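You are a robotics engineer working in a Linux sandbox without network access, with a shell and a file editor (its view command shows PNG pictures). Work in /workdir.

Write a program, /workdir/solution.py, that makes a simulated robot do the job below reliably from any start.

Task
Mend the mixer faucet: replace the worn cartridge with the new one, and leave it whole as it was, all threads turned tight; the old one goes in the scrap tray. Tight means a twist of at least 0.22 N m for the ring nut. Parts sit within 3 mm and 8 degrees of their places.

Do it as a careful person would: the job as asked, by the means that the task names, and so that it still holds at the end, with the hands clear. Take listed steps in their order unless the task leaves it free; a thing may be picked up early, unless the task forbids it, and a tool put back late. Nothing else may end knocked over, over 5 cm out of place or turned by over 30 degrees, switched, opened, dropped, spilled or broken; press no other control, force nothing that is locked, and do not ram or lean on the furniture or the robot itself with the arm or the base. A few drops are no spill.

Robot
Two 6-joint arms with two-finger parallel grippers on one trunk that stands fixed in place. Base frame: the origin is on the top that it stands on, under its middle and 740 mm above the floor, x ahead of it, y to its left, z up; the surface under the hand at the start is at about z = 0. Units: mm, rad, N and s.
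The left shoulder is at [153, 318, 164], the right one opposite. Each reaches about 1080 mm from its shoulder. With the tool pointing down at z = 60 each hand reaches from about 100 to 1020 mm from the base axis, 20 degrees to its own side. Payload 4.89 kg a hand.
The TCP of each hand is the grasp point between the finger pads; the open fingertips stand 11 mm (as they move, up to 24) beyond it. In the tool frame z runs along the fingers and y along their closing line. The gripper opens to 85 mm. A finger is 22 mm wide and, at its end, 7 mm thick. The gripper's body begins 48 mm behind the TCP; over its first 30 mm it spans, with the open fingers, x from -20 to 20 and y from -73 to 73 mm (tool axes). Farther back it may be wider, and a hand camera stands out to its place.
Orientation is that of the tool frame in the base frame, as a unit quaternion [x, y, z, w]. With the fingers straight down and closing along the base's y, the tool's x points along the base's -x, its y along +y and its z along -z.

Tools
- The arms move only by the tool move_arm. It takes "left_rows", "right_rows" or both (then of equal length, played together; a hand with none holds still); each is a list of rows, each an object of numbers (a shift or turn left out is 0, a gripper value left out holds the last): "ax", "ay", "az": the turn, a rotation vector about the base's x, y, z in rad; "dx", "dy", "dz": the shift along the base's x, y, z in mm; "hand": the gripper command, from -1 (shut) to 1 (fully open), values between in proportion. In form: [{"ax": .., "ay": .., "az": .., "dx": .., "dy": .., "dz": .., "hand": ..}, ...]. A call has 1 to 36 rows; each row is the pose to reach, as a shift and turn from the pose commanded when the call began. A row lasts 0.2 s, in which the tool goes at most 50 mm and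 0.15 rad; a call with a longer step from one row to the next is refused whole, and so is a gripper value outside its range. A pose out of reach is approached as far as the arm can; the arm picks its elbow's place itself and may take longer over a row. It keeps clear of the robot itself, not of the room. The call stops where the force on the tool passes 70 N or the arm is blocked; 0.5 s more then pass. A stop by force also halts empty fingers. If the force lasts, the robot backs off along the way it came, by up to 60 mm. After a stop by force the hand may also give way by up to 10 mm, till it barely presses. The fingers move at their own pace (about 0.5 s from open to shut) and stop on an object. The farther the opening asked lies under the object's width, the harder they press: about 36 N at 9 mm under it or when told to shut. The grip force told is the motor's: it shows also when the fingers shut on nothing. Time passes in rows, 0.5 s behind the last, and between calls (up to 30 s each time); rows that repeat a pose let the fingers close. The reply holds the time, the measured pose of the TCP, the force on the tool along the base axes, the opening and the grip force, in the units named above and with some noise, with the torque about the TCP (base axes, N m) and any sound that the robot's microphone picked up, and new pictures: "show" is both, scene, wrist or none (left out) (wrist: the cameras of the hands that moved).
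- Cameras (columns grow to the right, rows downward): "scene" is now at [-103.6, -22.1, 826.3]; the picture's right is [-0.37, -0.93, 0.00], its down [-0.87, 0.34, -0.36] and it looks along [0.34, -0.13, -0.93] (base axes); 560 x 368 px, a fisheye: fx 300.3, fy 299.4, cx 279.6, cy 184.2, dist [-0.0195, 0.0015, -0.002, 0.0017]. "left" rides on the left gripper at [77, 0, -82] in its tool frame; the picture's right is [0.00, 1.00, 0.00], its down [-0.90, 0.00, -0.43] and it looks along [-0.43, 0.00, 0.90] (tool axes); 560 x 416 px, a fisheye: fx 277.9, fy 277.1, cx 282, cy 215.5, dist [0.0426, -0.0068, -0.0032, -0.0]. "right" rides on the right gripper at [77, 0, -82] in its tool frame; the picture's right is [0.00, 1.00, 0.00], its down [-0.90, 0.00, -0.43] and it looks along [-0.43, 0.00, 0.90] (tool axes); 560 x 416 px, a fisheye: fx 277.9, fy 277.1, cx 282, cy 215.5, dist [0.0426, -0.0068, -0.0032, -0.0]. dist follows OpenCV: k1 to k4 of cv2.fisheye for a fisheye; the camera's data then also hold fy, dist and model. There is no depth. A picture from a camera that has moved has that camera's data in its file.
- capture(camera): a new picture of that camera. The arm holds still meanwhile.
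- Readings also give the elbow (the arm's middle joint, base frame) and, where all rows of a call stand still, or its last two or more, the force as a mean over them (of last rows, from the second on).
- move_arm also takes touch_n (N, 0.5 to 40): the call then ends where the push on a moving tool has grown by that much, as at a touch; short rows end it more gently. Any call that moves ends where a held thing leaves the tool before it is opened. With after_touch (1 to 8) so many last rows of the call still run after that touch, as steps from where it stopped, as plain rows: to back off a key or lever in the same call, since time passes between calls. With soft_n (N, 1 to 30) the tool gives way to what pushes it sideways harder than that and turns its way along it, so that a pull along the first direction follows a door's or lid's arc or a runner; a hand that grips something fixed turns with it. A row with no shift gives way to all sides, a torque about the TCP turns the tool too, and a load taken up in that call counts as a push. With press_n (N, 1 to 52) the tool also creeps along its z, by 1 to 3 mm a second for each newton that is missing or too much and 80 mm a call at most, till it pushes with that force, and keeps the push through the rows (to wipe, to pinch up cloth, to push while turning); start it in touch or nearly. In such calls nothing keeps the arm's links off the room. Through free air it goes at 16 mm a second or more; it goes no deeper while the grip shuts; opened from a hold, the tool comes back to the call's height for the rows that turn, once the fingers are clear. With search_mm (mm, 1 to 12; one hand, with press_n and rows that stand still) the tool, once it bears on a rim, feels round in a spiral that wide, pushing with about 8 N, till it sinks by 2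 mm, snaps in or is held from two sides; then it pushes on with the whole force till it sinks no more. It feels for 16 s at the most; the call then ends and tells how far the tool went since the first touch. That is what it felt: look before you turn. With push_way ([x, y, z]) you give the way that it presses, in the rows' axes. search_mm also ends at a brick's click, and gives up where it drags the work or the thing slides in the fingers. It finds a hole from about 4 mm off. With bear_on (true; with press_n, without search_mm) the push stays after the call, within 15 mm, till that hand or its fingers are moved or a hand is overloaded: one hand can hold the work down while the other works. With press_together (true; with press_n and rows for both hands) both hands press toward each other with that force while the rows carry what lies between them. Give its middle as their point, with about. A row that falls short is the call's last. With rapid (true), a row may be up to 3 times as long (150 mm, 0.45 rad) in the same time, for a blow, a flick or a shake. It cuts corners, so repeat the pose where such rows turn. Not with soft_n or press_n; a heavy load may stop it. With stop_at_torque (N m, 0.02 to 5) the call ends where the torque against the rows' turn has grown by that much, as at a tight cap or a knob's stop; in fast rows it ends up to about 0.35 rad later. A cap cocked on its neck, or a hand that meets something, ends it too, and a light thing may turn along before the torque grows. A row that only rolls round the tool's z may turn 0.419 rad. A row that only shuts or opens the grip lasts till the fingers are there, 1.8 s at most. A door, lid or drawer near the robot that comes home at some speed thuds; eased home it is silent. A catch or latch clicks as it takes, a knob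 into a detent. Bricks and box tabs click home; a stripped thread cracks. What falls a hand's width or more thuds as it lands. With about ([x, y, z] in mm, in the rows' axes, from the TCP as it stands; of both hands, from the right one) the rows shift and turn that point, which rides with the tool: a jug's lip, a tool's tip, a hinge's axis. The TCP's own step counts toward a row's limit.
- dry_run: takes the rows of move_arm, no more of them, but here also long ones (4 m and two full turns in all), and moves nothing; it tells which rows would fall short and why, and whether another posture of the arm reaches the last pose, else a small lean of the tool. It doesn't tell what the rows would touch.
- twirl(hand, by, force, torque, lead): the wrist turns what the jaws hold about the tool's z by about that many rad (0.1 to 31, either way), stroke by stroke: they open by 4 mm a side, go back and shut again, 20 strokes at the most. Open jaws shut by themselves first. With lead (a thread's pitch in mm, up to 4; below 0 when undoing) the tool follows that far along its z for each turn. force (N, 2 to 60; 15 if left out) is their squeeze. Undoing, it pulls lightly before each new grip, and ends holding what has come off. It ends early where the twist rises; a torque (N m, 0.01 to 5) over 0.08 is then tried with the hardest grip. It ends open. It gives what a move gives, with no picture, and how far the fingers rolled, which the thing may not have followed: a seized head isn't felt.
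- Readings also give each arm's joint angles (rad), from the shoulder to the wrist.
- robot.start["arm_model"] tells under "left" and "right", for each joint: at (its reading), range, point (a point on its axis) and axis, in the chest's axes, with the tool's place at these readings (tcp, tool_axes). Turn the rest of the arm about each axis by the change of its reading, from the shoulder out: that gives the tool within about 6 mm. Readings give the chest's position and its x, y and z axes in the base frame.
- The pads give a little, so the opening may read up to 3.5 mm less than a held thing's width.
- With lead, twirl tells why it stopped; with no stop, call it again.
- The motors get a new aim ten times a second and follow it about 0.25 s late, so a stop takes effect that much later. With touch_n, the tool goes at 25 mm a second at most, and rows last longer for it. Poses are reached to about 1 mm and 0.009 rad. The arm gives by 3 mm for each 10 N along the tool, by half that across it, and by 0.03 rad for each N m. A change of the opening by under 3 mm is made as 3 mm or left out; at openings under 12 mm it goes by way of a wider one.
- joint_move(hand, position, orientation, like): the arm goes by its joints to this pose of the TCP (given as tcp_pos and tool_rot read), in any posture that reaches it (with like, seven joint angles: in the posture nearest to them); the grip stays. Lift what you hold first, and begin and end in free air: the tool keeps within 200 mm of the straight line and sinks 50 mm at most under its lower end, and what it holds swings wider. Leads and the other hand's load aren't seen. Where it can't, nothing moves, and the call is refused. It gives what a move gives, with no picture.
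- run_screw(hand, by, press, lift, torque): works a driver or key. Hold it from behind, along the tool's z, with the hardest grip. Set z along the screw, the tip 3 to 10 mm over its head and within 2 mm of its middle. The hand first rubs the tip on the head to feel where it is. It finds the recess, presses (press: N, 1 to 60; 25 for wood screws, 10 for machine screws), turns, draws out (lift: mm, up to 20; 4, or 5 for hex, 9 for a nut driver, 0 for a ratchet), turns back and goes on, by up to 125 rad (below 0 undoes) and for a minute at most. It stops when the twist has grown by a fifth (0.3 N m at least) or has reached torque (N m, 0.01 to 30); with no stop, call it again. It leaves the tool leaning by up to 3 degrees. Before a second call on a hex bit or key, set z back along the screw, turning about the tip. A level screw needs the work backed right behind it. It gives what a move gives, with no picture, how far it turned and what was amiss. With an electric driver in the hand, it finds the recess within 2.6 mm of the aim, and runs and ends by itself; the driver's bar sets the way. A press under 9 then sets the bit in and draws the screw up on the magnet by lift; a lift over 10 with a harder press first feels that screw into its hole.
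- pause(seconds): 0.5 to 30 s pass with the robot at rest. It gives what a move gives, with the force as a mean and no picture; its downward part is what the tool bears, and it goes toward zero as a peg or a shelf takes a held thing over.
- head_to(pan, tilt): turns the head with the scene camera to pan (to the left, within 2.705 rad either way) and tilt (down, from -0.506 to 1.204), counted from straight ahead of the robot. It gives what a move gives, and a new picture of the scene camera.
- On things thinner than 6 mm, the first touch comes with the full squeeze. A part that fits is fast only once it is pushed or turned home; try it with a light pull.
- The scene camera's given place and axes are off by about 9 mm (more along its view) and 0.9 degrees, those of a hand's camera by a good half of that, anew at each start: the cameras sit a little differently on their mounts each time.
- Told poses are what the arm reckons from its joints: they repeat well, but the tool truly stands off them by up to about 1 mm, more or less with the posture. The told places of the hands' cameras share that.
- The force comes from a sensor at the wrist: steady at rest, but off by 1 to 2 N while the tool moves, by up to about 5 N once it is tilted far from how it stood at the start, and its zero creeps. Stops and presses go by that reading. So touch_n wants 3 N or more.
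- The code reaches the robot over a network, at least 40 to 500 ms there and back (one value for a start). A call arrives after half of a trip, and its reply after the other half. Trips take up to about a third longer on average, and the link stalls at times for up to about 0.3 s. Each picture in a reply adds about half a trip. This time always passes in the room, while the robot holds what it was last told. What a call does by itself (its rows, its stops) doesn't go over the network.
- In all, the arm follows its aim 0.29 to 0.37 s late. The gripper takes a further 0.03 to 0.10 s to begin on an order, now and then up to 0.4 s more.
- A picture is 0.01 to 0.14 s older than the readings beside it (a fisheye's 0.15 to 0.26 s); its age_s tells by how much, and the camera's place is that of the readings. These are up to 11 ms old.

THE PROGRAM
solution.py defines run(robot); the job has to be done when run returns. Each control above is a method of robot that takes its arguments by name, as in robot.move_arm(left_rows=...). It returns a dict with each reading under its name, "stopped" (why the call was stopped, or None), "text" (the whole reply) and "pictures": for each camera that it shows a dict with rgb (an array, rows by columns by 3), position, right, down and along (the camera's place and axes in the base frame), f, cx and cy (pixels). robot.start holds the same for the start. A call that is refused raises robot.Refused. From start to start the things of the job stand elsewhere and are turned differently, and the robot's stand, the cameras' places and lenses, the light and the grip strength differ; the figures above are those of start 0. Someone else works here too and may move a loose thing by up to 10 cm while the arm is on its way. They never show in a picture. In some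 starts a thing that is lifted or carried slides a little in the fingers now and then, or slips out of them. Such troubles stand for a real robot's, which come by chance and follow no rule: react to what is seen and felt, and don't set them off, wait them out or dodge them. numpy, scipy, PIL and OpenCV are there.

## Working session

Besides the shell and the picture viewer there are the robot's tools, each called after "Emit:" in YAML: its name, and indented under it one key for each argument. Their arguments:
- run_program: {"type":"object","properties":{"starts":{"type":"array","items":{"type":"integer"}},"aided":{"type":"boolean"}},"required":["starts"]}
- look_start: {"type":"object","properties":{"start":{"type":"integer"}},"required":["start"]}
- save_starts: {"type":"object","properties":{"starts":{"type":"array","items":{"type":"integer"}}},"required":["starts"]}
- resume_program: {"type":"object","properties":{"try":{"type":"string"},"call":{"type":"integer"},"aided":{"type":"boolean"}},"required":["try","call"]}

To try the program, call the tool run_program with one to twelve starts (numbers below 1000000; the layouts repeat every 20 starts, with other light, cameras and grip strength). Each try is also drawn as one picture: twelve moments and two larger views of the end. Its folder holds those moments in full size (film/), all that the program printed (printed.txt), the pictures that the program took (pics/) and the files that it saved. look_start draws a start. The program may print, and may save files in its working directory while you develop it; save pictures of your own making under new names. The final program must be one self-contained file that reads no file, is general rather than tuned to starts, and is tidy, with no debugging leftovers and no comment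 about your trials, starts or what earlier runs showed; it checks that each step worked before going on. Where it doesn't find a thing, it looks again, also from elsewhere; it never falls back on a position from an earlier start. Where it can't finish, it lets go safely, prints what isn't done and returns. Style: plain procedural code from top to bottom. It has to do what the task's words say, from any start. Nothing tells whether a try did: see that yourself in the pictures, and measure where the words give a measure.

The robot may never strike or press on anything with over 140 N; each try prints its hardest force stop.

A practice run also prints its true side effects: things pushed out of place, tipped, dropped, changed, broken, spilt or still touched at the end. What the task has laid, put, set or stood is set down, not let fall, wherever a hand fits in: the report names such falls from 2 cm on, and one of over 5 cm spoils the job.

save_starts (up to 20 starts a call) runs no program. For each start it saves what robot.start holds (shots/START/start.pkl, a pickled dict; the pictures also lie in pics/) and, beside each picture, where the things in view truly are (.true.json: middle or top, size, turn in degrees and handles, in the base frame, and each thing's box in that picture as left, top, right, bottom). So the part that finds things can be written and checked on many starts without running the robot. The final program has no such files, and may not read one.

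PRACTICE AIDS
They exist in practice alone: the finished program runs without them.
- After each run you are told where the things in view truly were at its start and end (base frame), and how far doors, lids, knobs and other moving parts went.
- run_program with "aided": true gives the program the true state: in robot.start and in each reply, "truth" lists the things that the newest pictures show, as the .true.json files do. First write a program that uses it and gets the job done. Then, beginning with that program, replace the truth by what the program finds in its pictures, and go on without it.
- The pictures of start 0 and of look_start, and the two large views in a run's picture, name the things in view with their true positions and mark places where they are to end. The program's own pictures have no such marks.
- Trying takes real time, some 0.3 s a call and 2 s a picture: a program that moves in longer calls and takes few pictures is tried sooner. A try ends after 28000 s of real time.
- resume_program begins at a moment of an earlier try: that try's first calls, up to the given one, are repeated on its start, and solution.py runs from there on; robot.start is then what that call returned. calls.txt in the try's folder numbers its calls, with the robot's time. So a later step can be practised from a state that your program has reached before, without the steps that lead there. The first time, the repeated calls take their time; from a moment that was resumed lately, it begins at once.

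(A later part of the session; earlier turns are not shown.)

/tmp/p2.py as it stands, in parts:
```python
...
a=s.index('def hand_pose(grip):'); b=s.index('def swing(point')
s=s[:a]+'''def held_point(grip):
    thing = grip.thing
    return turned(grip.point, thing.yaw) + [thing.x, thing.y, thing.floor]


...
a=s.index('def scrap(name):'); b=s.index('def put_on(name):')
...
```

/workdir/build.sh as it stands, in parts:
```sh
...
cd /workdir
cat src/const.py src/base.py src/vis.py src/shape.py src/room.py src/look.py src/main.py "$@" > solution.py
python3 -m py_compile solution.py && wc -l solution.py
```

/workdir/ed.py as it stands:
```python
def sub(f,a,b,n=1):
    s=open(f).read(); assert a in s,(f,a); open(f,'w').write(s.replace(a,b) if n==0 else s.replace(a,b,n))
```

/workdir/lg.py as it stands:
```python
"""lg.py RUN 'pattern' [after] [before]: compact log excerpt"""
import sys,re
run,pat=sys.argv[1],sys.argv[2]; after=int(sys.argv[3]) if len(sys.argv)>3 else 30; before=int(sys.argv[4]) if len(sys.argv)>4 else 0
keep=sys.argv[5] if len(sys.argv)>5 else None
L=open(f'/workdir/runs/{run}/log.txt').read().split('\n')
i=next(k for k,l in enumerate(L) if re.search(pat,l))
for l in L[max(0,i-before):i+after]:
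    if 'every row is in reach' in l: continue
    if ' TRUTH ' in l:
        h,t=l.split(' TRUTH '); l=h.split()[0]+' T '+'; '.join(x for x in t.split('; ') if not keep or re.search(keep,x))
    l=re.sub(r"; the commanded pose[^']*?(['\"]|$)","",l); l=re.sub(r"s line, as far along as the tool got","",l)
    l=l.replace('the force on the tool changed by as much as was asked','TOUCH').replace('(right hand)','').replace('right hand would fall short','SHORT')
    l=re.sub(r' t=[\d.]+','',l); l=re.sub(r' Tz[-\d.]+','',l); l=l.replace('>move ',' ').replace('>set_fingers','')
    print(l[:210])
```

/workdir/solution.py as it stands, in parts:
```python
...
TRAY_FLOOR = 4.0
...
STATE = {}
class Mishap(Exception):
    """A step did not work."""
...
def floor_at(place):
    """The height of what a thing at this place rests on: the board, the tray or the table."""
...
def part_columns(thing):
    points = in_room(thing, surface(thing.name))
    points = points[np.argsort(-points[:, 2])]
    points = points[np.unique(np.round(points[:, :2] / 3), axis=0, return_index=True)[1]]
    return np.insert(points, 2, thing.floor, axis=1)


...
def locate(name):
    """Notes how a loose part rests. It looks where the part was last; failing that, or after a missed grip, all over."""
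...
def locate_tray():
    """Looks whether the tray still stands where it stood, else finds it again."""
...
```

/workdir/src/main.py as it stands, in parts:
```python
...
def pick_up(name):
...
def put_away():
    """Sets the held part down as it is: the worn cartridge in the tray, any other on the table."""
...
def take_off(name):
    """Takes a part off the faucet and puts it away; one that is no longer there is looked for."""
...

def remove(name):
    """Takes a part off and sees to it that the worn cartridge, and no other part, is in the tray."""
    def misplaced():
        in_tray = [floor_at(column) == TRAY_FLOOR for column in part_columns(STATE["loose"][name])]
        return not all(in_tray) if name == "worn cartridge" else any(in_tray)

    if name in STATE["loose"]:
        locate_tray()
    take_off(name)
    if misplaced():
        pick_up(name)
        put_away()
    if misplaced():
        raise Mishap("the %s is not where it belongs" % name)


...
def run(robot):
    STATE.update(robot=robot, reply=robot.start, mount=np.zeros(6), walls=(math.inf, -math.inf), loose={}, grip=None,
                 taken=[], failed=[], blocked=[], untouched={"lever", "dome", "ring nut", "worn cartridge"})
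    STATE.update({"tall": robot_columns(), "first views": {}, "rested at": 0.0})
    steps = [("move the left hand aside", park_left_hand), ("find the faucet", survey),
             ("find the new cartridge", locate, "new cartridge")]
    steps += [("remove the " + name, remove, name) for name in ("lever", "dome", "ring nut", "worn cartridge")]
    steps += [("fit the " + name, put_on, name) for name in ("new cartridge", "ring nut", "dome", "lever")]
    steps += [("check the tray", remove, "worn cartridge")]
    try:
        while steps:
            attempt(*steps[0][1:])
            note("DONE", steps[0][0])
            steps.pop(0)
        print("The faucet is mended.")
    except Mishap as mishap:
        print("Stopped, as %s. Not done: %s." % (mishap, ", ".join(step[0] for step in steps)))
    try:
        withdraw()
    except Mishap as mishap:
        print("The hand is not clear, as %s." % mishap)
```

Emit:
run_program:
  starts: [100,101,102,107,108,114,117,118,119,110,113,105]

```text
start 100: the program ran to its end; ended at 822 s after 493 calls; force stops 0; side effects: none; picture: runs/024_start100/film.png
truly, at the start (base frame, mm): new cartridge middle [98.0, 8.0, 36.0], turned -36.0 degrees; faucet lever middle [232.0, 180.0, 156.0], turned -90.0 degrees; faucet dome middle [270.0, 180.0, 124.0], turned -90.0 degrees; scrap top [300.0, -20.0, 4.0], turned -90.0 degrees; leaflet middle [556.0, 459.0, 133.0], turned -99.0 degrees; scrap tray middle [300.0, -20.0, 11.0], turned -90.0 degrees
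truly, at the end (base frame, mm): new cartridge middle [270.0, 180.0, 126.0], turned -90.0 degrees; faucet lever middle [232.0, 180.0, 157.0], turned -90.0 degrees; faucet dome middle [270.0, 180.0, 124.0], turned -85.0 degrees; worn cartridge middle [300.0, -20.0, 40.0], turned -107.0 degrees; scrap top [300.0, -20.0, 4.0], turned -90.0 degrees; scrap tray middle [300.0, -20.0, 11.0], turned -90.0 degrees
Trying again: the hand was stopped on its way, or lost what it held
Trying again: the hand was stopped on its way, or lost what it held
Trying again: the hand was stopped on its way, or lost what it held
The faucet is mended.

start 101: the program ran to its end; ended at 574 s after 308 calls; force stops 0; side effects: none; picture: runs/024_start101/film.png
truly, at the start (base frame, mm): new cartridge middle [95.0, -2.0, 36.0], turned -102.0 degrees; faucet lever middle [332.0, 130.0, 156.0], turned -90.0 degrees; faucet dome middle [370.0, 130.0, 124.0], turned -90.0 degrees; scrap top [400.0, -70.0, 4.0], turned -90.0 degrees; scrap tray middle [400.0, -70.0, 11.0], turned -90.0 degrees
truly, at the end (base frame, mm): new cartridge middle [370.0, 130.0, 126.0], turned -90.0 degrees; faucet lever middle [332.0, 130.0, 157.0], turned -90.0 degrees; faucet dome middle [370.0, 130.0, 124.0], turned -90.0 degrees; worn cartridge middle [399.0, -67.0, 40.0], turned -135.0 degrees; scrap top [400.0, -70.0, 4.0], turned -90.0 degrees; scrap tray middle [400.0, -70.0, 11.0], turned -90.0 degrees; leaflet middle [662.0, 187.0, 133.0], turned -97.0 degrees
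The faucet is mended.

start 102: the program ran to its end; ended at 921 s after 472 calls; force stops 0; side effects: none; picture: runs/024_start102/film.png
truly, at the start (base frame, mm): new cartridge middle [84.0, -15.0, 36.0], turned 176.0 degrees; faucet lever middle [232.0, 80.0, 156.0], turned -90.0 degrees; faucet dome middle [270.0, 80.0, 124.0], turned -90.0 degrees; scrap top [300.0, -120.0, 4.0], turned -90.0 degrees; leaflet middle [487.0, 216.0, 133.0], turned -70.0 degrees; scrap tray middle [300.0, -120.0, 11.0], turned -90.0 degrees
truly, at the end (base frame, mm): new cartridge middle [270.0, 80.0, 126.0], turned 89.0 degrees; faucet lever middle [232.0, 80.0, 156.0], turned -91.0 degrees; faucet dome middle [270.0, 80.0, 124.0], turned -90.0 degrees; worn cartridge middle [300.0, -119.0, 40.0], turned -113.0 degrees; scrap top [300.0, -120.0, 4.0], turned -90.0 degrees; scrap tray middle [300.0, -120.0, 11.0], turned -90.0 degrees
Trying again: the ring nut caught on something or slipped out of the fingers
The faucet is mended.

start 107: the program ran to its end; ended at 595 s after 354 calls; force stops 0; side effects: none; picture: runs/024_start107/film.png
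truly, at the start (base frame, mm): new cartridge middle [87.0, -36.0, 36.0], turned -24.0 degrees; faucet lever middle [232.0, 80.0, 156.0], turned -90.0 degrees; faucet dome middle [270.0, 80.0, 124.0], turned -90.0 degrees; scrap top [278.0, -90.0, 4.0], turned 45.0 degrees; leaflet middle [537.0, 353.0, 133.0], turned -97.0 degrees; scrap tray middle [278.0, -90.0, 11.0], turned 45.0 degrees
truly, at the end (base frame, mm): new cartridge middle [270.0, 80.0, 126.0], turned -89.0 degrees; faucet lever middle [232.0, 80.0, 157.0], turned -89.0 degrees; faucet dome middle [270.0, 80.0, 124.0], turned -91.0 degrees; worn cartridge middle [276.0, -89.0, 40.0], turned -112.0 degrees; scrap top [278.0, -90.0, 4.0], turned 45.0 degrees; scrap tray middle [278.0, -90.0, 11.0], turned 45.0 degrees
Trying again: the fingers missed the ring nut
The faucet is mended.

start 108: the program ran to its end; ended at 566 s after 320 calls; force stops 0; side effects: none; picture: runs/024_start108/film.png
truly, at the start (base frame, mm): new cartridge middle [120.0, -95.0, 36.0], turned -176.0 degrees; faucet lever middle [232.0, 130.0, 156.0], turned -90.0 degrees; faucet dome middle [270.0, 130.0, 124.0], turned -90.0 degrees; scrap top [300.0, -70.0, 4.0], turned -90.0 degrees; leaflet middle [548.0, 424.0, 133.0], turned -99.0 degrees; scrap tray middle [300.0, -70.0, 11.0], turned -90.0 degrees
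truly, at the end (base frame, mm): new cartridge middle [270.0, 130.0, 126.0], turned -90.0 degrees; faucet lever middle [232.0, 130.0, 156.0], turned -90.0 degrees; faucet dome middle [270.0, 130.0, 124.0], turned -90.0 degrees; worn cartridge middle [297.0, -68.0, 40.0], turned -112.0 degrees; scrap top [300.0, -70.0, 4.0], turned -90.0 degrees; scrap tray middle [300.0, -70.0, 11.0], turned -90.0 degrees
The faucet is mended.

start 114: the program ran to its end; ended at 642 s after 401 calls; force stops 0; side effects: none; picture: runs/024_start114/film.png
truly, at the start (base frame, mm): new cartridge middle [119.0, 11.0, 36.0], turned -53.0 degrees; faucet lever middle [282.0, 180.0, 156.0], turned -90.0 degrees; faucet dome middle [320.0, 180.0, 124.0], turned -90.0 degrees; scrap top [314.0, -26.0, 4.0], turned 13.0 degrees; scrap tray middle [314.0, -26.0, 11.0], turned 13.0 degrees; leaflet middle [597.0, 272.0, 133.0], turned -102.0 degrees
truly, at the end (base frame, mm): new cartridge middle [320.0, 180.0, 126.0], turned -91.0 degrees; faucet lever middle [282.0, 181.0, 157.0], turned -91.0 degrees; faucet dome middle [320.0, 180.0, 124.0], turned -91.0 degrees; worn cartridge middle [316.0, -26.0, 40.0], turned -106.0 degrees; scrap top [314.0, -26.0, 4.0], turned 13.0 degrees; scrap tray middle [314.0, -26.0, 11.0], turned 13.0 degrees
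The faucet is mended.

start 117: the program ran to its end; ended at 540 s after 304 calls; force stops 0; side effects: none; picture: runs/024_start117/film.png
truly, at the start (base frame, mm): new cartridge middle [54.0, 127.0, 36.0], turned -110.0 degrees; faucet lever middle [182.0, 180.0, 156.0], turned -90.0 degrees; faucet dome middle [220.0, 180.0, 124.0], turned -90.0 degrees; scrap top [177.0, -11.0, 4.0], turned -85.0 degrees
truly, at the end (base frame, mm): new cartridge middle [220.0, 180.0, 126.0], turned -90.0 degrees; faucet lever middle [182.0, 180.0, 157.0], turned -90.0 degrees; faucet dome middle [220.0, 180.0, 124.0], turned -92.0 degrees; worn cartridge middle [175.0, -10.0, 40.0], turned -113.0 degrees; scrap top [177.0, -11.0, 4.0], turned -85.0 degrees; scrap tray middle [177.0, -11.0, 11.0], turned -85.0 degrees
The faucet is mended.

start 118: the program ran to its end; ended at 669 s after 346 calls; force stops 0; side effects: none; picture: runs/024_start118/film.png
truly, at the start (base frame, mm): new cartridge middle [154.0, -267.0, 36.0], turned -119.0 degrees; faucet lever middle [282.0, -20.0, 156.0], turned -90.0 degrees; faucet dome middle [320.0, -20.0, 124.0], turned -90.0 degrees; scrap top [350.0, -220.0, 4.0], turned -90.0 degrees; leaflet middle [570.0, 81.0, 133.0], turned -75.0 degrees; scrap tray middle [350.0, -220.0, 11.0], turned -90.0 degrees
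truly, at the end (base frame, mm): new cartridge middle [320.0, -20.0, 126.0], turned -90.0 degrees; faucet lever middle [282.0, -20.0, 157.0], turned -90.0 degrees; faucet dome middle [320.0, -20.0, 124.0], turned -91.0 degrees; worn cartridge middle [352.0, -220.0, 40.0], turned -135.0 degrees; scrap top [350.0, -220.0, 4.0], turned -90.0 degrees; scrap tray middle [350.0, -220.0, 11.0], turned -90.0 degrees
The faucet is mended.

start 119: the program ran to its end; ended at 586 s after 322 calls; force stops 0; side effects: none; picture: runs/024_start119/film.png
truly, at the start (base frame, mm): new cartridge middle [64.0, -89.0, 36.0], turned -57.0 degrees; faucet lever middle [232.0, 80.0, 156.0], turned -90.0 degrees; faucet dome middle [270.0, 80.0, 124.0], turned -90.0 degrees; scrap top [300.0, -120.0, 4.0], turned -90.0 degrees; leaflet middle [534.0, 354.0, 133.0], turned -82.0 degrees; scrap tray middle [300.0, -120.0, 11.0], turned -90.0 degrees
truly, at the end (base frame, mm): new cartridge middle [270.0, 80.0, 126.0], turned -90.0 degrees; faucet lever middle [232.0, 80.0, 156.0], turned -90.0 degrees; faucet dome middle [270.0, 80.0, 124.0], turned -88.0 degrees; worn cartridge middle [300.0, -122.0, 40.0], turned -113.0 degrees; scrap top [300.0, -120.0, 4.0], turned -90.0 degrees; scrap tray middle [300.0, -120.0, 11.0], turned -90.0 degrees
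Trying again: the fingers missed the dome
The faucet is mended.

start 110: the program ran to its end; ended at 647 s after 384 calls; force stops 0; side effects: none; picture: runs/024_start110/film.png
truly, at the start (base frame, mm): new cartridge middle [254.0, -77.0, 36.0], turned 133.0 degrees; faucet lever middle [282.0, 180.0, 156.0], turned -90.0 degrees; faucet dome middle [320.0, 180.0, 124.0], turned -90.0 degrees; scrap top [228.0, 28.0, 4.0], turned -179.0 degrees; leaflet middle [543.0, 437.0, 133.0], turned -71.0 degrees; scrap tray middle [228.0, 28.0, 11.0], turned -179.0 degrees
truly, at the end (base frame, mm): new cartridge middle [320.0, 180.0, 126.0], turned 91.0 degrees; faucet lever middle [282.0, 179.0, 157.0], turned -89.0 degrees; faucet dome middle [320.0, 180.0, 124.0], turned -92.0 degrees; worn cartridge middle [228.0, 28.0, 40.0], turned -108.0 degrees; scrap top [228.0, 28.0, 4.0], turned -179.0 degrees; scrap tray middle [228.0, 28.0, 11.0], turned -179.0 degrees
Trying again: the hand was stopped on its way, or lost what it held
Trying again: the hand was stopped on its way, or lost what it held
The faucet is mended.

start 113: the program ran to its end; ended at 560 s after 326 calls; force stops 0; side effects: none; picture: runs/024_start113/film.png
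truly, at the start (base frame, mm): new cartridge middle [101.0, 96.0, 36.0], turned -119.0 degrees; faucet lever middle [182.0, 30.0, 156.0], turned -90.0 degrees; faucet dome middle [220.0, 30.0, 124.0], turned -90.0 degrees; scrap top [250.0, -170.0, 4.0], turned -90.0 degrees; leaflet middle [422.0, 207.0, 133.0], turned -94.0 degrees; scrap tray middle [250.0, -170.0, 11.0], turned -90.0 degrees
truly, at the end (base frame, mm): new cartridge middle [220.0, 30.0, 126.0], turned -90.0 degrees; faucet lever middle [182.0, 30.0, 157.0], turned -90.0 degrees; faucet dome middle [220.0, 30.0, 124.0], turned -90.0 degrees; worn cartridge middle [249.0, -169.0, 40.0], turned -135.0 degrees; scrap top [250.0, -170.0, 4.0], turned -90.0 degrees; scrap tray middle [250.0, -170.0, 11.0], turned -90.0 degrees
The faucet is mended.

start 105: the program ran to its end; ended at 609 s after 313 calls; force stops 0; side effects: none; picture: runs/024_start105/film.png
truly, at the start (base frame, mm): new cartridge middle [300.0, -124.0, 36.0], turned 176.0 degrees; faucet lever middle [332.0, 30.0, 156.0], turned -90.0 degrees; faucet dome middle [370.0, 30.0, 124.0], turned -90.0 degrees; scrap top [400.0, -170.0, 4.0], turned -90.0 degrees; leaflet middle [604.0, 165.0, 133.0], turned -79.0 degrees; scrap tray middle [400.0, -170.0, 11.0], turned -90.0 degrees
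truly, at the end (base frame, mm): new cartridge middle [370.0, 30.0, 126.0], turned 90.0 degrees; faucet lever middle [332.0, 30.0, 157.0], turned -90.0 degrees; faucet dome middle [370.0, 30.0, 124.0], turned -90.0 degrees; worn cartridge middle [400.0, -170.0, 40.0], turned -135.0 degrees; scrap top [400.0, -170.0, 4.0], turned -90.0 degrees; scrap tray middle [400.0, -170.0, 11.0], turned -90.0 degrees
The faucet is mended.
```

```bash
cd /workdir; for d in runs/024_start*; do echo "== $d: $(grep -h '## tight\|## top' $d/log.txt | sed 's/## //' | tr '\n' ';')"; grep -n 'leant\|blocked\|thud\|crack' $d/log.txt | cut -c1-60,130-330 | head -5; done
```

```text
== runs/024_start100: top new cartridge -8.17;top new cartridge -0.27;tight 0.43;top ring nut 0.70;top dome -7.60;top dome -8.40;top dome -0.00;top lever 0.33;
433:381 put_on>lower_on>travel>move t=631.1 [426.2, 73.3, 23ped in row 12 (right hand): the held thing left the tool; the commanded pose is now the measured one']
== runs/024_start101: top new cartridge -0.37;tight 0.45;top ring nut 0.80;top dome 0.10;top lever 0.63;
== runs/024_start102: top new cartridge -1.27;top ring nut -4.40;tight 0.44;top ring nut 0.20;top dome -0.60;top lever -0.07;
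== runs/024_start105: top new cartridge -1.37;tight 0.48;top ring nut 0.10;top dome -1.00;top lever -0.27;
== runs/024_start107: top new cartridge -0.67;tight 0.44;top ring nut 0.70;top dome -0.20;top lever 0.23;
== runs/024_start108: top new cartridge -1.07;tight 0.44;top ring nut 0.30;top dome -0.80;top lever -0.17;
== runs/024_start110: top lever -8.07;top new cartridge -0.47;tight 0.44;top ring nut 0.70;top dome -0.10;top lever -7.87;top lever 0.43;
66:60 put_away>set_down>travel>move t=76.0 [470.1, 10.3, 106ed in row 10 (right hand): the held thing left the tool; the commanded pose is now the measured one']
== runs/024_start113: top new cartridge -1.07;tight 0.45;top ring nut 0.20;top dome -0.80;top lever -0.17;
== runs/024_start114: top new cartridge -1.07;tight 0.43;top ring nut 0.30;top dome -0.60;top lever -0.37;
== runs/024_start117: top new cartridge -1.07;tight 0.46;top ring nut 0.50;top dome -0.30;top lever -0.07;
== runs/024_start118: top new cartridge -1.37;tight 0.50;top ring nut -0.50;top dome -1.20;top lever -0.67;
== runs/024_start119: top new cartridge -1.07;tight 0.43;top ring nut 0.20;top dome -0.20;top lever -0.07;
```

```bash
cd /workdir && for s in 100 110; do echo "=== $s"; grep -n -B2 'MISHAP' runs/024_start$s/log.txt | grep -v 'every row' | cut -c1-330; done
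```

```text
=== 100
228-202 put_on>lower_on>travel>move t=323.3 [531.2, 58.9, 234.8] y44.6 t-0.2 F[0.3, 0.8, -0.2] Tz0.00 op0.0 ['stopped in row 4 (right hand): the held thing left the tool; the commanded pose is now the measured one']
229:## MISHAP the hand was stopped on its way, or lost what it held
--
393-347 put_on>lower_on>travel>move t=580.5 [448.0, 21.6, 216.4] y45.1 t-0.2 F[0.6, 0.6, -0.5] Tz-0.02 op43.6 ['stopped in row 4 (right hand): the held thing left the tool; the commanded pose is now the measured one']
394:## MISHAP the hand was stopped on its way, or lost what it held
--
433-381 put_on>lower_on>travel>move t=631.1 [426.2, 73.3, 234.4] y89.8 t0.2 F[0.2, -0.5, 0.3] Tz0.01 op43.6 ['heard: thud', 'stopped in row 12 (right hand): the held thing left the tool; the commanded pose is now the measured one']
434:## MISHAP the hand was stopped on its way, or lost what it held
=== 110
66-60 put_away>set_down>travel>move t=76.0 [470.1, 10.3, 106.3] y-0.2 t0.2 F[0.3, 0.1, -0.5] Tz0.00 op35.1 ['heard: thud', 'stopped in row 10 (right hand): the held thing left the tool; the commanded pose is now the measured one']
67:## MISHAP the hand was stopped on its way, or lost what it held
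--
375-329 put_away>set_down>travel>move t=574.0 [470.6, 10.5, 85.4] y-0.3 t0.2 F[0.2, 0.2, -0.4] Tz-0.01 op35.7 ['stopped in row 18 (right hand): the held thing left the tool; the commanded pose is now the measured one']
376:## MISHAP the hand was stopped on its way, or lost what it held
```

View /workdir/runs/024_start100/film.png

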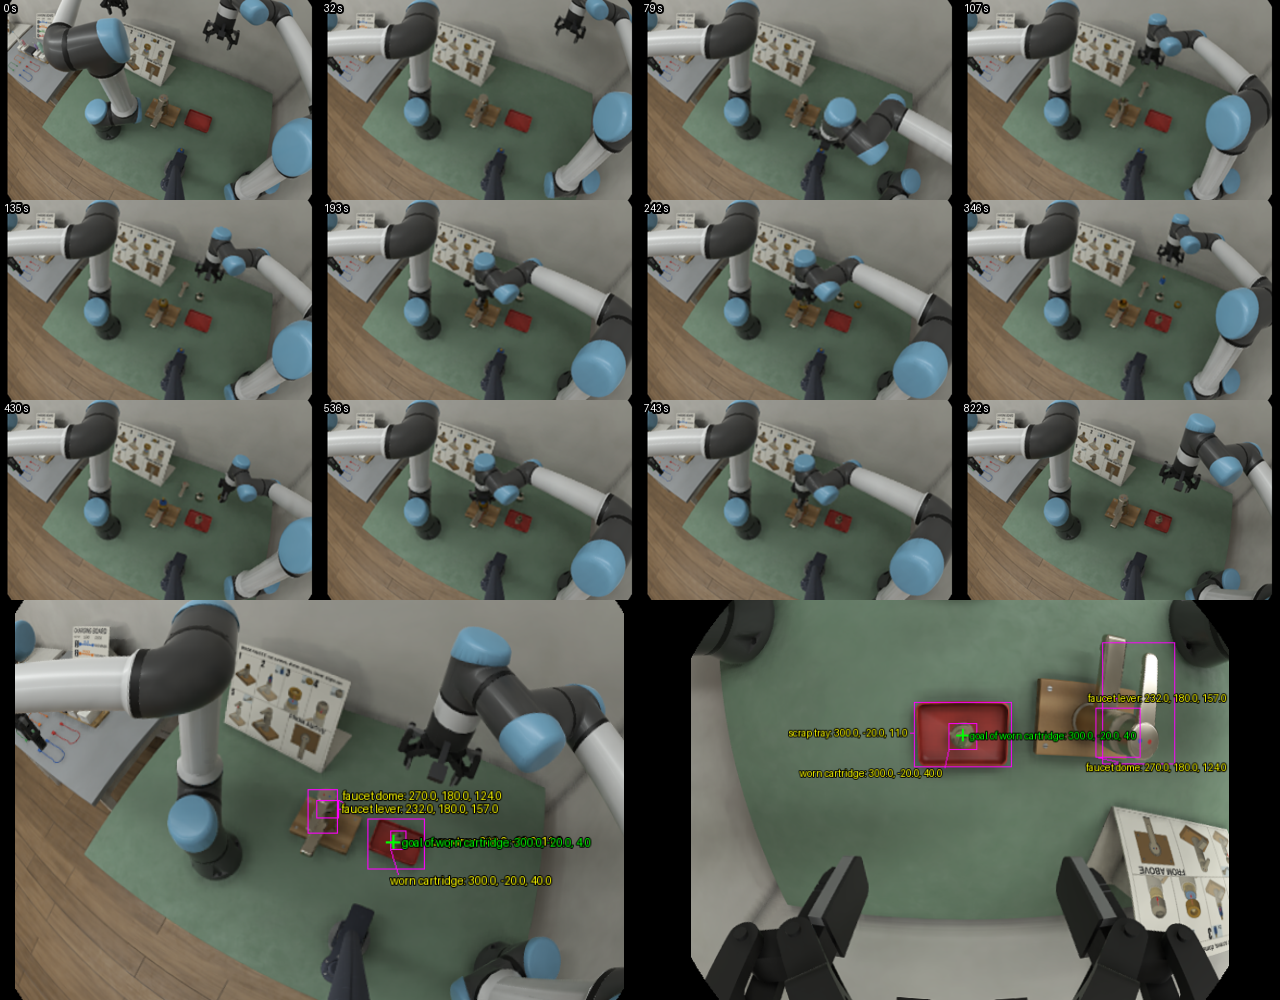

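```bash
cd /workdir && python3 lg.py 024_start102 'MISHAP' 60 14 | cut -c1-190
```

```text
215 T 
## sight ring nut [[0.86 348.00 -339.00 0.00 0.00 upright]]
## grip ring nut [0.00 0 [0.00 0.00 12.00] 47.40 69.40 True]
218 pick_up>close_on>travel [347.7, -338.2, 199.9] y0.1 t0.0 F[0.3, 0.1, 0.6] op69.1 
219 fetch>pick_up>close_on [348.3, -339.6, 53.6] y0.1 t0.0 F[-0.1, 0.3, 0.7] op69.1 
220 fetch>pick_up>close_on [347.6, -339.1, 23.2] y-0.3 t-0.2 F[-0.1, 0.2, 0.3] op69.1 
221 pick_up>close_on>squeeze [347.6, -339.1, 23.2] y-0.3 t-0.2 F[-0.2, 0.1, 0.1] op47.7 
223 fetch>pick_up>centre_in_fingers [347.6, -339.1, 23.2] y-0.3 t-0.2 F[-0.2, 0.3, -0.1] op69.8 
224 fetch>pick_up>centre_in_fingers [347.6, -339.1, 23.4] y-89.8 t0.2 F[0.0, 0.1, -0.3] op70.1 
225 pick_up>centre_in_fingers>squeeze [347.5, -339.1, 23.5] y-89.8 t0.1 F[-0.1, 0.6, 0.3] op47.7 
226 put_on>fetch>pick_up [347.2, -339.2, 103.0] y-89.8 t0.1 F[-0.1, 0.4, -0.4] op38.1 ['stopped in row 10 : the held thing left the tool]
## MISHAP the ring nut caught on something or slipped out of the fingers
227 free_hand>rise [347.1, -339.2, 235.2] y-89.8 t0.2 F[-0.3, 0.5, -0.2] op38.1 
229 take_off>feel_top>travel [270.2, 80.1, 224.9] y0.0 t-0.2 F[-0.2, -0.3, 0.4] op31.9 
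230 take_off>feel_top>descend [270.3, 80.3, 148.2] y-0.0 t-0.2 F[0.0, -0.4, 1.2] op31.9 ["stopped in row 18 : TOUCH"]
231 take_off>feel_top>push [270.3, 80.3, 148.1] y0.0 t-0.2 F[-0.2, 0.0, 2.9] op31.9 
232 take_off>feel_top>push [270.3, 80.3, 148.1] y0.0 t-0.2 F[-0.7, -0.8, 5.9] op31.9 
## top ring nut -4.40
233 take_off>feel_top>ease>nudge [270.3, 80.3, 148.1] y0.0 t-0.2 F[-0.1, -0.4, 3.5] op31.9 
234 take_off>feel_top>rise [270.3, 80.0, 235.2] y0.0 t-0.2 F[0.0, 0.3, -0.6] op31.9 
236 take_off>take_hold>travel [270.3, 80.1, 214.6] y0.0 t-0.2 F[-0.2, 0.2, 0.5] op70.1 
237 take_off>take_hold>descend [270.1, 79.9, 135.8] y0.0 t-0.2 F[-0.5, 0.4, 0.3] op70.1 
238 take_off>take_hold>squeeze [270.2, 80.0, 136.1] y0.0 t-0.2 F[0.4, 1.3, 0.4] op40.9 
239 take_off>free_hand>let_go [270.2, 80.0, 136.0] y0.0 t-0.2 F[0.0, 0.4, 0.3] op62.9 
240 take_off>free_hand>rise [270.2, 79.9, 234.9] y0.0 t-0.2 F[-0.2, 0.2, -0.3] op62.9 
243 locate_tray>look_from>travel [299.6, -118.9, 329.7] y0.0 t-0.0 F[0.0, 0.6, -0.4] op84.9 
244 T 
247 lookout_views>look_from>travel [440.5, -199.9, 420.1] y0.0 t0.1 F[-0.1, 0.3, 0.0] op84.9 
248 T 
## candidate ring nut 0.76 [348.00 -337.00 0.00 0.00 upright]
251 inspect>look_from>travel [347.8, -337.3, 200.2] y0.0 t0.2 F[0.0, -0.2, 0.3] op84.9 
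252 T 
## sight ring nut [[0.86 346.50 -339.00 0.00 0.00 upright]]
255 inspect>look_from>travel [346.8, -338.8, 200.1] y0.0 t-0.1 F[0.1, 0.7, 0.3] op84.9 
256 T 
## sight ring nut [[0.86 346.50 -339.50 0.00 0.00 upright]]
## grip ring nut [-0.79 0 [0.00 0.00 12.00] 47.40 69.40 True]
259 pick_up>close_on>travel [346.2, -339.5, 200.1] y-44.9 t-0.0 F[-0.3, 0.2, -0.1] op70.1 
260 fetch>pick_up>close_on [346.8, -339.3, 53.5] y-44.9 t-0.0 F[-0.1, 0.0, -0.1] op70.1 
261 fetch>pick_up>close_on [345.8, -339.7, 23.2] y-45.4 t-0.0 F[-0.1, 0.5, 0.1] op70.1 
262 pick_up>close_on>squeeze [345.7, -339.7, 23.3] y-45.4 t-0.0 F[-0.4, 0.5, 0.4] op47.7 
264 fetch>pick_up>centre_in_fingers [345.7, -339.7, 23.2] y-45.4 t-0.0 F[-0.1, 0.6, 0.2] op70.1 
265 fetch>pick_up>centre_in_fingers [345.8, -339.7, 23.7] y45.3 t0.0 F[0.1, 0.2, -0.4] op70.1 
266 pick_up>centre_in_fingers>squeeze [345.8, -339.7, 23.7] y45.2 t0.0 F[0.1, 0.3, -0.3] op47.7 
267 put_on>fetch>pick_up [345.9, -339.7, 103.7] y45.2 t-0.1 F[0.1, 0.1, -1.2] op47.7 
269 put_on>lower_on>travel [270.2, 79.9, 207.2] y44.8 t0.2 F[0.3, -0.3, -0.3] op47.7 
270 put_on>lower_on>descend [270.5, 80.1, 141.0] y44.7 t0.2 F[-0.1, 0.2, 1.1] op47.7 ["stopped in row 16 : TOUCH"]
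## touch ring nut 4.89
271 put_on>lower_on>press [270.5, 80.1, 140.9] y44.8 t0.2 F[-0.4, -0.2, 3.1] op47.7 
## press ring nut 4.79
272 lower_on>let_go>ease>nudge [270.5, 80.1, 140.9] y44.8 t0.2 F[0.2, 0.3, 0.6] op47.7 
273 put_on>lower_on>let_go [270.5, 80.0, 140.0] y44.8 t0.2 F[0.2, 0.3, 0.6] op70.1 
274 put_on>screw_tight [270.4, 80.2, 141.0] y44.8 t0.2 F[0.2, 0.0, 0.0] op70.1 
275 put_on>screw_tight>regrip_nut [270.4, 80.2, 141.0] y44.8 t0.2 F[0.3, 0.1, 0.0] op62.0 
276 put_on>screw_tight>regrip_nut>roll [270.4, 80.2, 140.8] y202.7 t0.1 F[-0.2, -0.1, -0.4] op62.0 
277 put_on>screw_tight>regrip_nut [270.4, 80.2, 140.9] y202.7 t0.1 F[0.1, 0.1, -0.3] op62.0 
278 screw_tight>regrip_nut>squeeze [270.4, 80.1, 141.1] y202.7 t0.1 F[0.1, -0.2, 0.3] op47.7 
```

```bash
cd /workdir && python3 lg.py 024_start107 'MISHAP' 22 12 | cut -c1-190; echo ======; python3 lg.py 024_start119 'MISHAP' 22 12 | cut -c1-190
```

```text
218 inspect>look_from>travel [390.6, -189.5, 200.5] y0.2 t-0.2 F[-0.8, 0.0, 0.5] op85.1 
219 T 
## sight ring nut [[0.90 388.50 -189.00 0.00 0.00 upright]]
## grip ring nut [0.00 0 [0.00 0.00 12.00] 47.40 69.40 True]
222 pick_up>close_on>travel [387.9, -189.1, 199.7] y-0.3 t-0.1 F[-0.5, 0.7, 0.5] op69.2 
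223 fetch>pick_up>close_on [389.2, -189.1, 53.7] y0.2 t0.1 F[0.4, 0.0, 0.2] op69.2 
224 fetch>pick_up>close_on [388.5, -189.4, 23.1] y-0.3 t-0.0 F[-0.1, -0.2, 0.4] op69.2 
225 pick_up>close_on>squeeze [388.5, -189.4, 23.1] y-0.3 t-0.0 F[-0.1, -0.2, 0.5] op37.2 
226 fetch>pick_up>close_on [388.4, -189.4, 23.1] y-0.3 t-0.0 F[0.0, -0.1, 0.3] op69.2 
227 fetch>pick_up>close_on [387.9, -188.7, 103.6] y0.2 t-0.1 F[0.0, -0.2, -0.8] op69.2 
## MISHAP the fingers missed the ring nut
228 free_hand>rise [388.2, -188.6, 234.9] y0.2 t-0.1 F[-0.3, -0.2, -0.6] op69.2 
231 inspect>look_from>travel [388.4, -188.8, 200.3] y0.2 t-0.1 F[-0.2, -0.5, 0.1] op85.1 
232 T 
## sight ring nut [[0.91 313.50 -212.50 0.00 0.00 upright]]
## grip ring nut [0.00 0 [0.00 0.00 12.00] 47.40 69.40 True]
235 pick_up>close_on>travel [313.5, -212.7, 200.0] y-0.1 t0.1 F[-0.4, 0.7, 0.3] op69.2 
236 fetch>pick_up>close_on [313.9, -212.5, 53.4] y-0.1 t-0.0 F[0.0, 0.1, 0.1] op69.2 
237 fetch>pick_up>close_on [313.5, -212.4, 23.6] y-0.1 t-0.0 F[-0.4, -0.1, 0.3] op69.2 
238 pick_up>close_on>squeeze [313.5, -212.3, 23.6] y-0.1 t-0.0 F[-0.1, 0.1, 0.3] op47.5 
240 fetch>pick_up>centre_in_fingers [313.4, -212.4, 23.5] y-0.1 t-0.0 F[0.1, 0.2, 0.2] op69.9 
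241 fetch>pick_up>centre_in_fingers [313.3, -212.3, 23.2] y90.2 t0.0 F[0.3, 0.8, 0.5] op69.9 
242 pick_up>centre_in_fingers>squeeze [313.3, -212.3, 23.3] y90.1 t0.0 F[-0.1, 0.5, 0.7] op47.5 
243 put_on>fetch>pick_up [312.9, -212.2, 103.7] y90.1 t0.0 F[-1.2, 0.8, -1.3] op47.5 
245 put_on>lower_on>travel [269.9, 80.8, 207.5] y90.1 t-0.0 F[0.2, 0.2, -1.2] op47.5 
246 put_on>lower_on>descend [269.4, 80.8, 140.5] y90.1 t-0.0 F[-0.8, -0.7, 0.8] op47.5 ["stopped in row 16 : TOUCH"]
======
247 inspect>look_from>travel [450.5, -101.0, 199.8] y0.1 t-0.0 F[-0.1, 0.1, 0.5] op84.7 
248 T 
## sight dome [[0.83 450.50 -100.50 0.00 0.00 upright]]
## grip dome [0.00 0 [0.00 0.00 12.50] 53.60 75.60 True]
251 pick_up>close_on>travel [450.7, -99.8, 200.1] y0.1 t0.0 F[-0.2, 0.1, 0.9] op76.1 
252 fetch>pick_up>close_on [450.4, -100.7, 52.9] y0.1 t-0.0 F[0.0, 0.1, 0.9] op76.1 
253 fetch>pick_up>close_on [450.6, -100.6, 23.1] y-0.3 t-0.0 F[-0.1, 0.3, 1.0] op76.1 
254 pick_up>close_on>squeeze [450.6, -100.6, 23.1] y-0.3 t-0.0 F[-0.3, 0.2, 1.1] op43.9 
255 fetch>pick_up>close_on [450.6, -100.6, 23.0] y-0.3 t-0.0 F[-0.1, 0.1, 1.0] op76.1 
256 fetch>pick_up>close_on [450.7, -100.4, 103.0] y0.1 t-0.2 F[-0.2, 0.1, 0.2] op76.1 
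## MISHAP the fingers missed the dome
257 free_hand>rise [450.5, -100.5, 234.9] y0.1 t-0.2 F[-0.1, 0.1, 0.3] op76.1 
260 inspect>look_from>travel [450.6, -100.4, 200.2] y0.1 t-0.1 F[0.1, 0.2, 1.0] op84.7 
261 T 
## sight dome [[0.82 415.50 -181.00 0.00 0.00 upright]]
## grip dome [0.00 0 [0.00 0.00 12.50] 53.60 75.60 True]
264 pick_up>close_on>travel [415.5, -181.1, 199.9] y-0.2 t0.2 F[-0.3, 0.5, 1.0] op76.1 
265 fetch>pick_up>close_on [415.9, -181.1, 53.1] y-0.2 t0.2 F[-0.2, 0.1, 0.6] op76.1 
266 fetch>pick_up>close_on [415.4, -181.0, 23.1] y0.3 t-0.5 F[-0.2, 0.0, 1.1] op76.1 
267 pick_up>close_on>squeeze [415.4, -181.0, 23.2] y0.3 t-0.5 F[0.0, -0.4, 1.0] op53.5 
269 fetch>pick_up>centre_in_fingers [415.4, -181.0, 23.2] y0.3 t-0.5 F[0.1, -0.2, 0.7] op75.6 
270 fetch>pick_up>centre_in_fingers [415.5, -181.0, 22.7] y89.8 t-0.0 F[-0.2, 0.2, 0.6] op75.6 
271 pick_up>centre_in_fingers>squeeze [415.5, -181.0, 22.8] y89.8 t-0.0 F[-0.2, 0.2, 0.8] op53.5 
272 put_on>fetch>pick_up [414.7, -181.0, 102.3] y89.8 t-0.0 F[0.1, 0.1, -0.4] op53.5 
274 put_on>lower_on>travel [270.4, 80.5, 206.9] y90.2 t0.2 F[0.2, 0.3, 0.4] op53.5 
275 put_on>lower_on>descend [270.4, 80.1, 128.8] y90.2 t0.2 F[-0.3, 0.5, 1.6] op53.5 ["stopped in row 18 : TOUCH"]
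```

```bash
cd /workdir && rm -rf old/src_v4 && cp -r src old/src_v4 && python3 - <<'E'
from ed import sub
sub('src/main.py','''def remove(name):
    """Takes a part off and sees to it that the worn cartridge, and no other part, is in the tray."""
    def misplaced():
        in_tray = [floor_at(column) == TRAY_FLOOR for column in part_columns(STATE["loose"][name])]
        return not all(in_tray) if name == "worn cartridge" else any(in_tray)

    if name in STATE["loose"]:
        locate_tray()
    take_off(name)
    if misplaced():
        pick_up(name)
        put_away()
    if misplaced():
        raise Mishap("the %s is not where it belongs" % name)
''','''def misplaced(name):
    """The worn cartridge belongs in the tray, and no other part does."""
    in_tray = [floor_at(column) == TRAY_FLOOR for column in part_columns(STATE["loose"][name])]
    return not all(in_tray) if name == "worn cartridge" else any(in_tray)


def sort_out(name):
    if misplaced(name):
        pick_up(name)
        put_away()
    if misplaced(name):
        raise Mishap("the %s is not where it belongs" % name)


def remove(name):
    if name in STATE["loose"]:
        locate_tray()
    take_off(name)
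    sort_out(name)


def check_tray():
    locate_tray()
    locate("worn cartridge")
    sort_out("worn cartridge")
''')
sub('src/main.py','''[("check the tray", remove, "worn cartridge")]''','''[("check the tray", check_tray)]''')
E
cat > final.py <<'E'
"""Builds the clean solution.py (no logging) and lints it."""
import ast, re, builtins
text = "".join(open(f"src/{n}.py").read() for n in "const base vis shape room look main".split())
text = "".join(l for l in text.splitlines(True) if not re.match(r"\s*note\(", l))
tree = ast.parse(text)
open("solution.py", "w").write(text)
loads = {n.id for n in ast.walk(tree) if isinstance(n, ast.Name) and isinstance(n.ctx, ast.Load)}
top = set()
for node in tree.body:
    if isinstance(node, (ast.FunctionDef, ast.ClassDef)): top.add(node.name)
    elif isinstance(node, (ast.Import, ast.ImportFrom)): top |= {(a.asname or a.name).split(".")[0] for a in node.names}
    else: top |= {n.id for t in getattr(node, "targets", []) for n in ast.walk(t) if isinstance(n, ast.Name)}
print("unused top:", sorted(top - loads - {"run"}))
for f in tree.body:
    if isinstance(f, ast.FunctionDef):
        stores = {n.id for n in ast.walk(f) if isinstance(n, ast.Name) and isinstance(n.ctx, ast.Store)}
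        stores |= {a.arg for n in ast.walk(f) if isinstance(n, ast.arguments) for a in n.args + n.kwonlyargs + [x for x in (n.vararg, n.kwarg) if x]}
        stores |= {n.name for n in ast.walk(f) if isinstance(n, (ast.FunctionDef, ast.ExceptHandler)) and n is not f and n.name}
        used = {n.id for n in ast.walk(f) if isinstance(n, ast.Name) and isinstance(n.ctx, ast.Load)}
        if stores - used - {"_"}: print(f.name, "unused:", stores - used - {"_"})
        if used - stores - top - set(dir(builtins)): print(f.name, "UNDEFINED:", used - stores - top - set(dir(builtins)))
        if stores & top: print(f.name, "shadows:", stores & top)
print(len(text.splitlines()), "lines; longest", max(map(len, text.splitlines())))
print("state keys:", sorted(set(re.findall(r'STATE\["([^"]+)"\]', text))))
E
python3 final.py; grep -l crack runs/*/log.txt | wc -l; grep -h '## tight' runs/02*/log.txt | sort | uniq -c; python3 lg.py 024_start118 '## tight' 2 14 | head -3;  grep -B14 '## tight' runs/024_start118/log.txt | cut -c1-150
```

```text
unused top: []
1429 lines; longest 132
state keys: ['blocked', 'failed', 'faucet', 'first views', 'grip', 'loose', 'mount', 'reply', 'rested at', 'robot', 'table colour', 'taken', 'tall', 'tray', 'untouched', 'walls']
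0
      7 ## tight 0.43
      8 ## tight 0.44
      4 ## tight 0.45
      4 ## tight 0.46
      2 ## tight 0.47
      4 ## tight 0.48
      1 ## tight 0.49
      3 ## tight 0.50
      1 ## tight 0.52
258 screw_tight>regrip_nut>squeeze [320.3, -20.3, 137.6] y190.4 t-0.2 F[0.7, -0.6, 1.5] op47.5 
259 put_on>screw_tight>roll [320.3, -19.9, 136.0] y-107.6 t-0.2 F[-1.9, -1.0, 6.2] op47.5 
260 put_on>screw_tight>ease>nudge [320.2, -19.9, 136.0] y-107.5 t-0.2 F[1.5, 5.0, 0.5] op47.5 
258 screw_tight>regrip_nut>squeeze>set_fingers t=478.0 [320.3, -20.3, 137.6] y190.4 t-0.2 F[0.7, -0.6, 1.5] Tz-0.05 op47.5 
259 put_on>screw_tight>roll t=489.6 [320.3, -19.9, 136.0] y-107.6 t-0.2 F[-1.9, -1.0, 6.2] Tz0.02 op47.5 
260 put_on>screw_tight>ease>nudge t=491.0 [320.2, -19.9, 136.0] y-107.5 t-0.2 F[1.5, 5.0, 0.5] Tz0.01 op47.5 
261 put_on>screw_tight>regrip_nut>set_fingers t=493.4 [320.2, -19.9, 135.9] y-107.4 t-0.2 F[0.3, 0.2, 0.3] Tz-0.03 op61.9 
262 put_on>screw_tight>regrip_nut>roll t=497.0 [319.7, -20.8, 137.0] y190.6 t-0.3 F[0.3, -0.7, 0.7] Tz-0.02 op61.9 
263 put_on>screw_tight>regrip_nut>move t=498.4 [319.6, -20.8, 137.2] y190.4 t0.4 F[0.3, -1.4, -0.1] Tz-0.03 op61.9 
264 screw_tight>regrip_nut>squeeze>set_fingers t=499.8 [319.6, -20.5, 137.3] y190.4 t0.4 F[1.0, -0.6, -0.2] Tz-0.01 op47.1 
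265 put_on>screw_tight>roll t=507.7 [320.3, -20.0, 136.5] y9.8 t0.3 F[0.7, 0.9, 0.1] Tz-0.16 op47.1 ['stopped in row 22 (right hand): the torque grew 
266 put_on>screw_tight>roll t=508.8 [320.3, -20.0, 136.4] y9.3 t0.3 F[0.6, -1.7, 0.7] Tz0.18 op47.1 
267 put_on>screw_tight>roll t=510.0 [320.3, -20.0, 136.4] y8.3 t0.3 F[1.0, -0.1, 0.8] Tz0.30 op47.1 
268 put_on>screw_tight>roll t=511.2 [320.3, -20.0, 136.3] y7.5 t0.4 F[0.0, -2.0, 2.1] Tz0.23 op47.1 
269 put_on>screw_tight>roll t=512.4 [320.3, -20.0, 136.3] y6.1 t0.4 F[0.3, -0.1, 0.8] Tz0.42 op47.1 
270 put_on>screw_tight>roll t=513.6 [320.2, -20.1, 136.2] y5.0 t0.4 F[0.5, 0.9, 0.7] Tz0.34 op47.1 
271 put_on>screw_tight>roll t=514.8 [320.2, -20.1, 136.2] y4.2 t0.2 F[-0.1, -0.4, 0.1] Tz0.50 op47.5 
## tight 0.50
```

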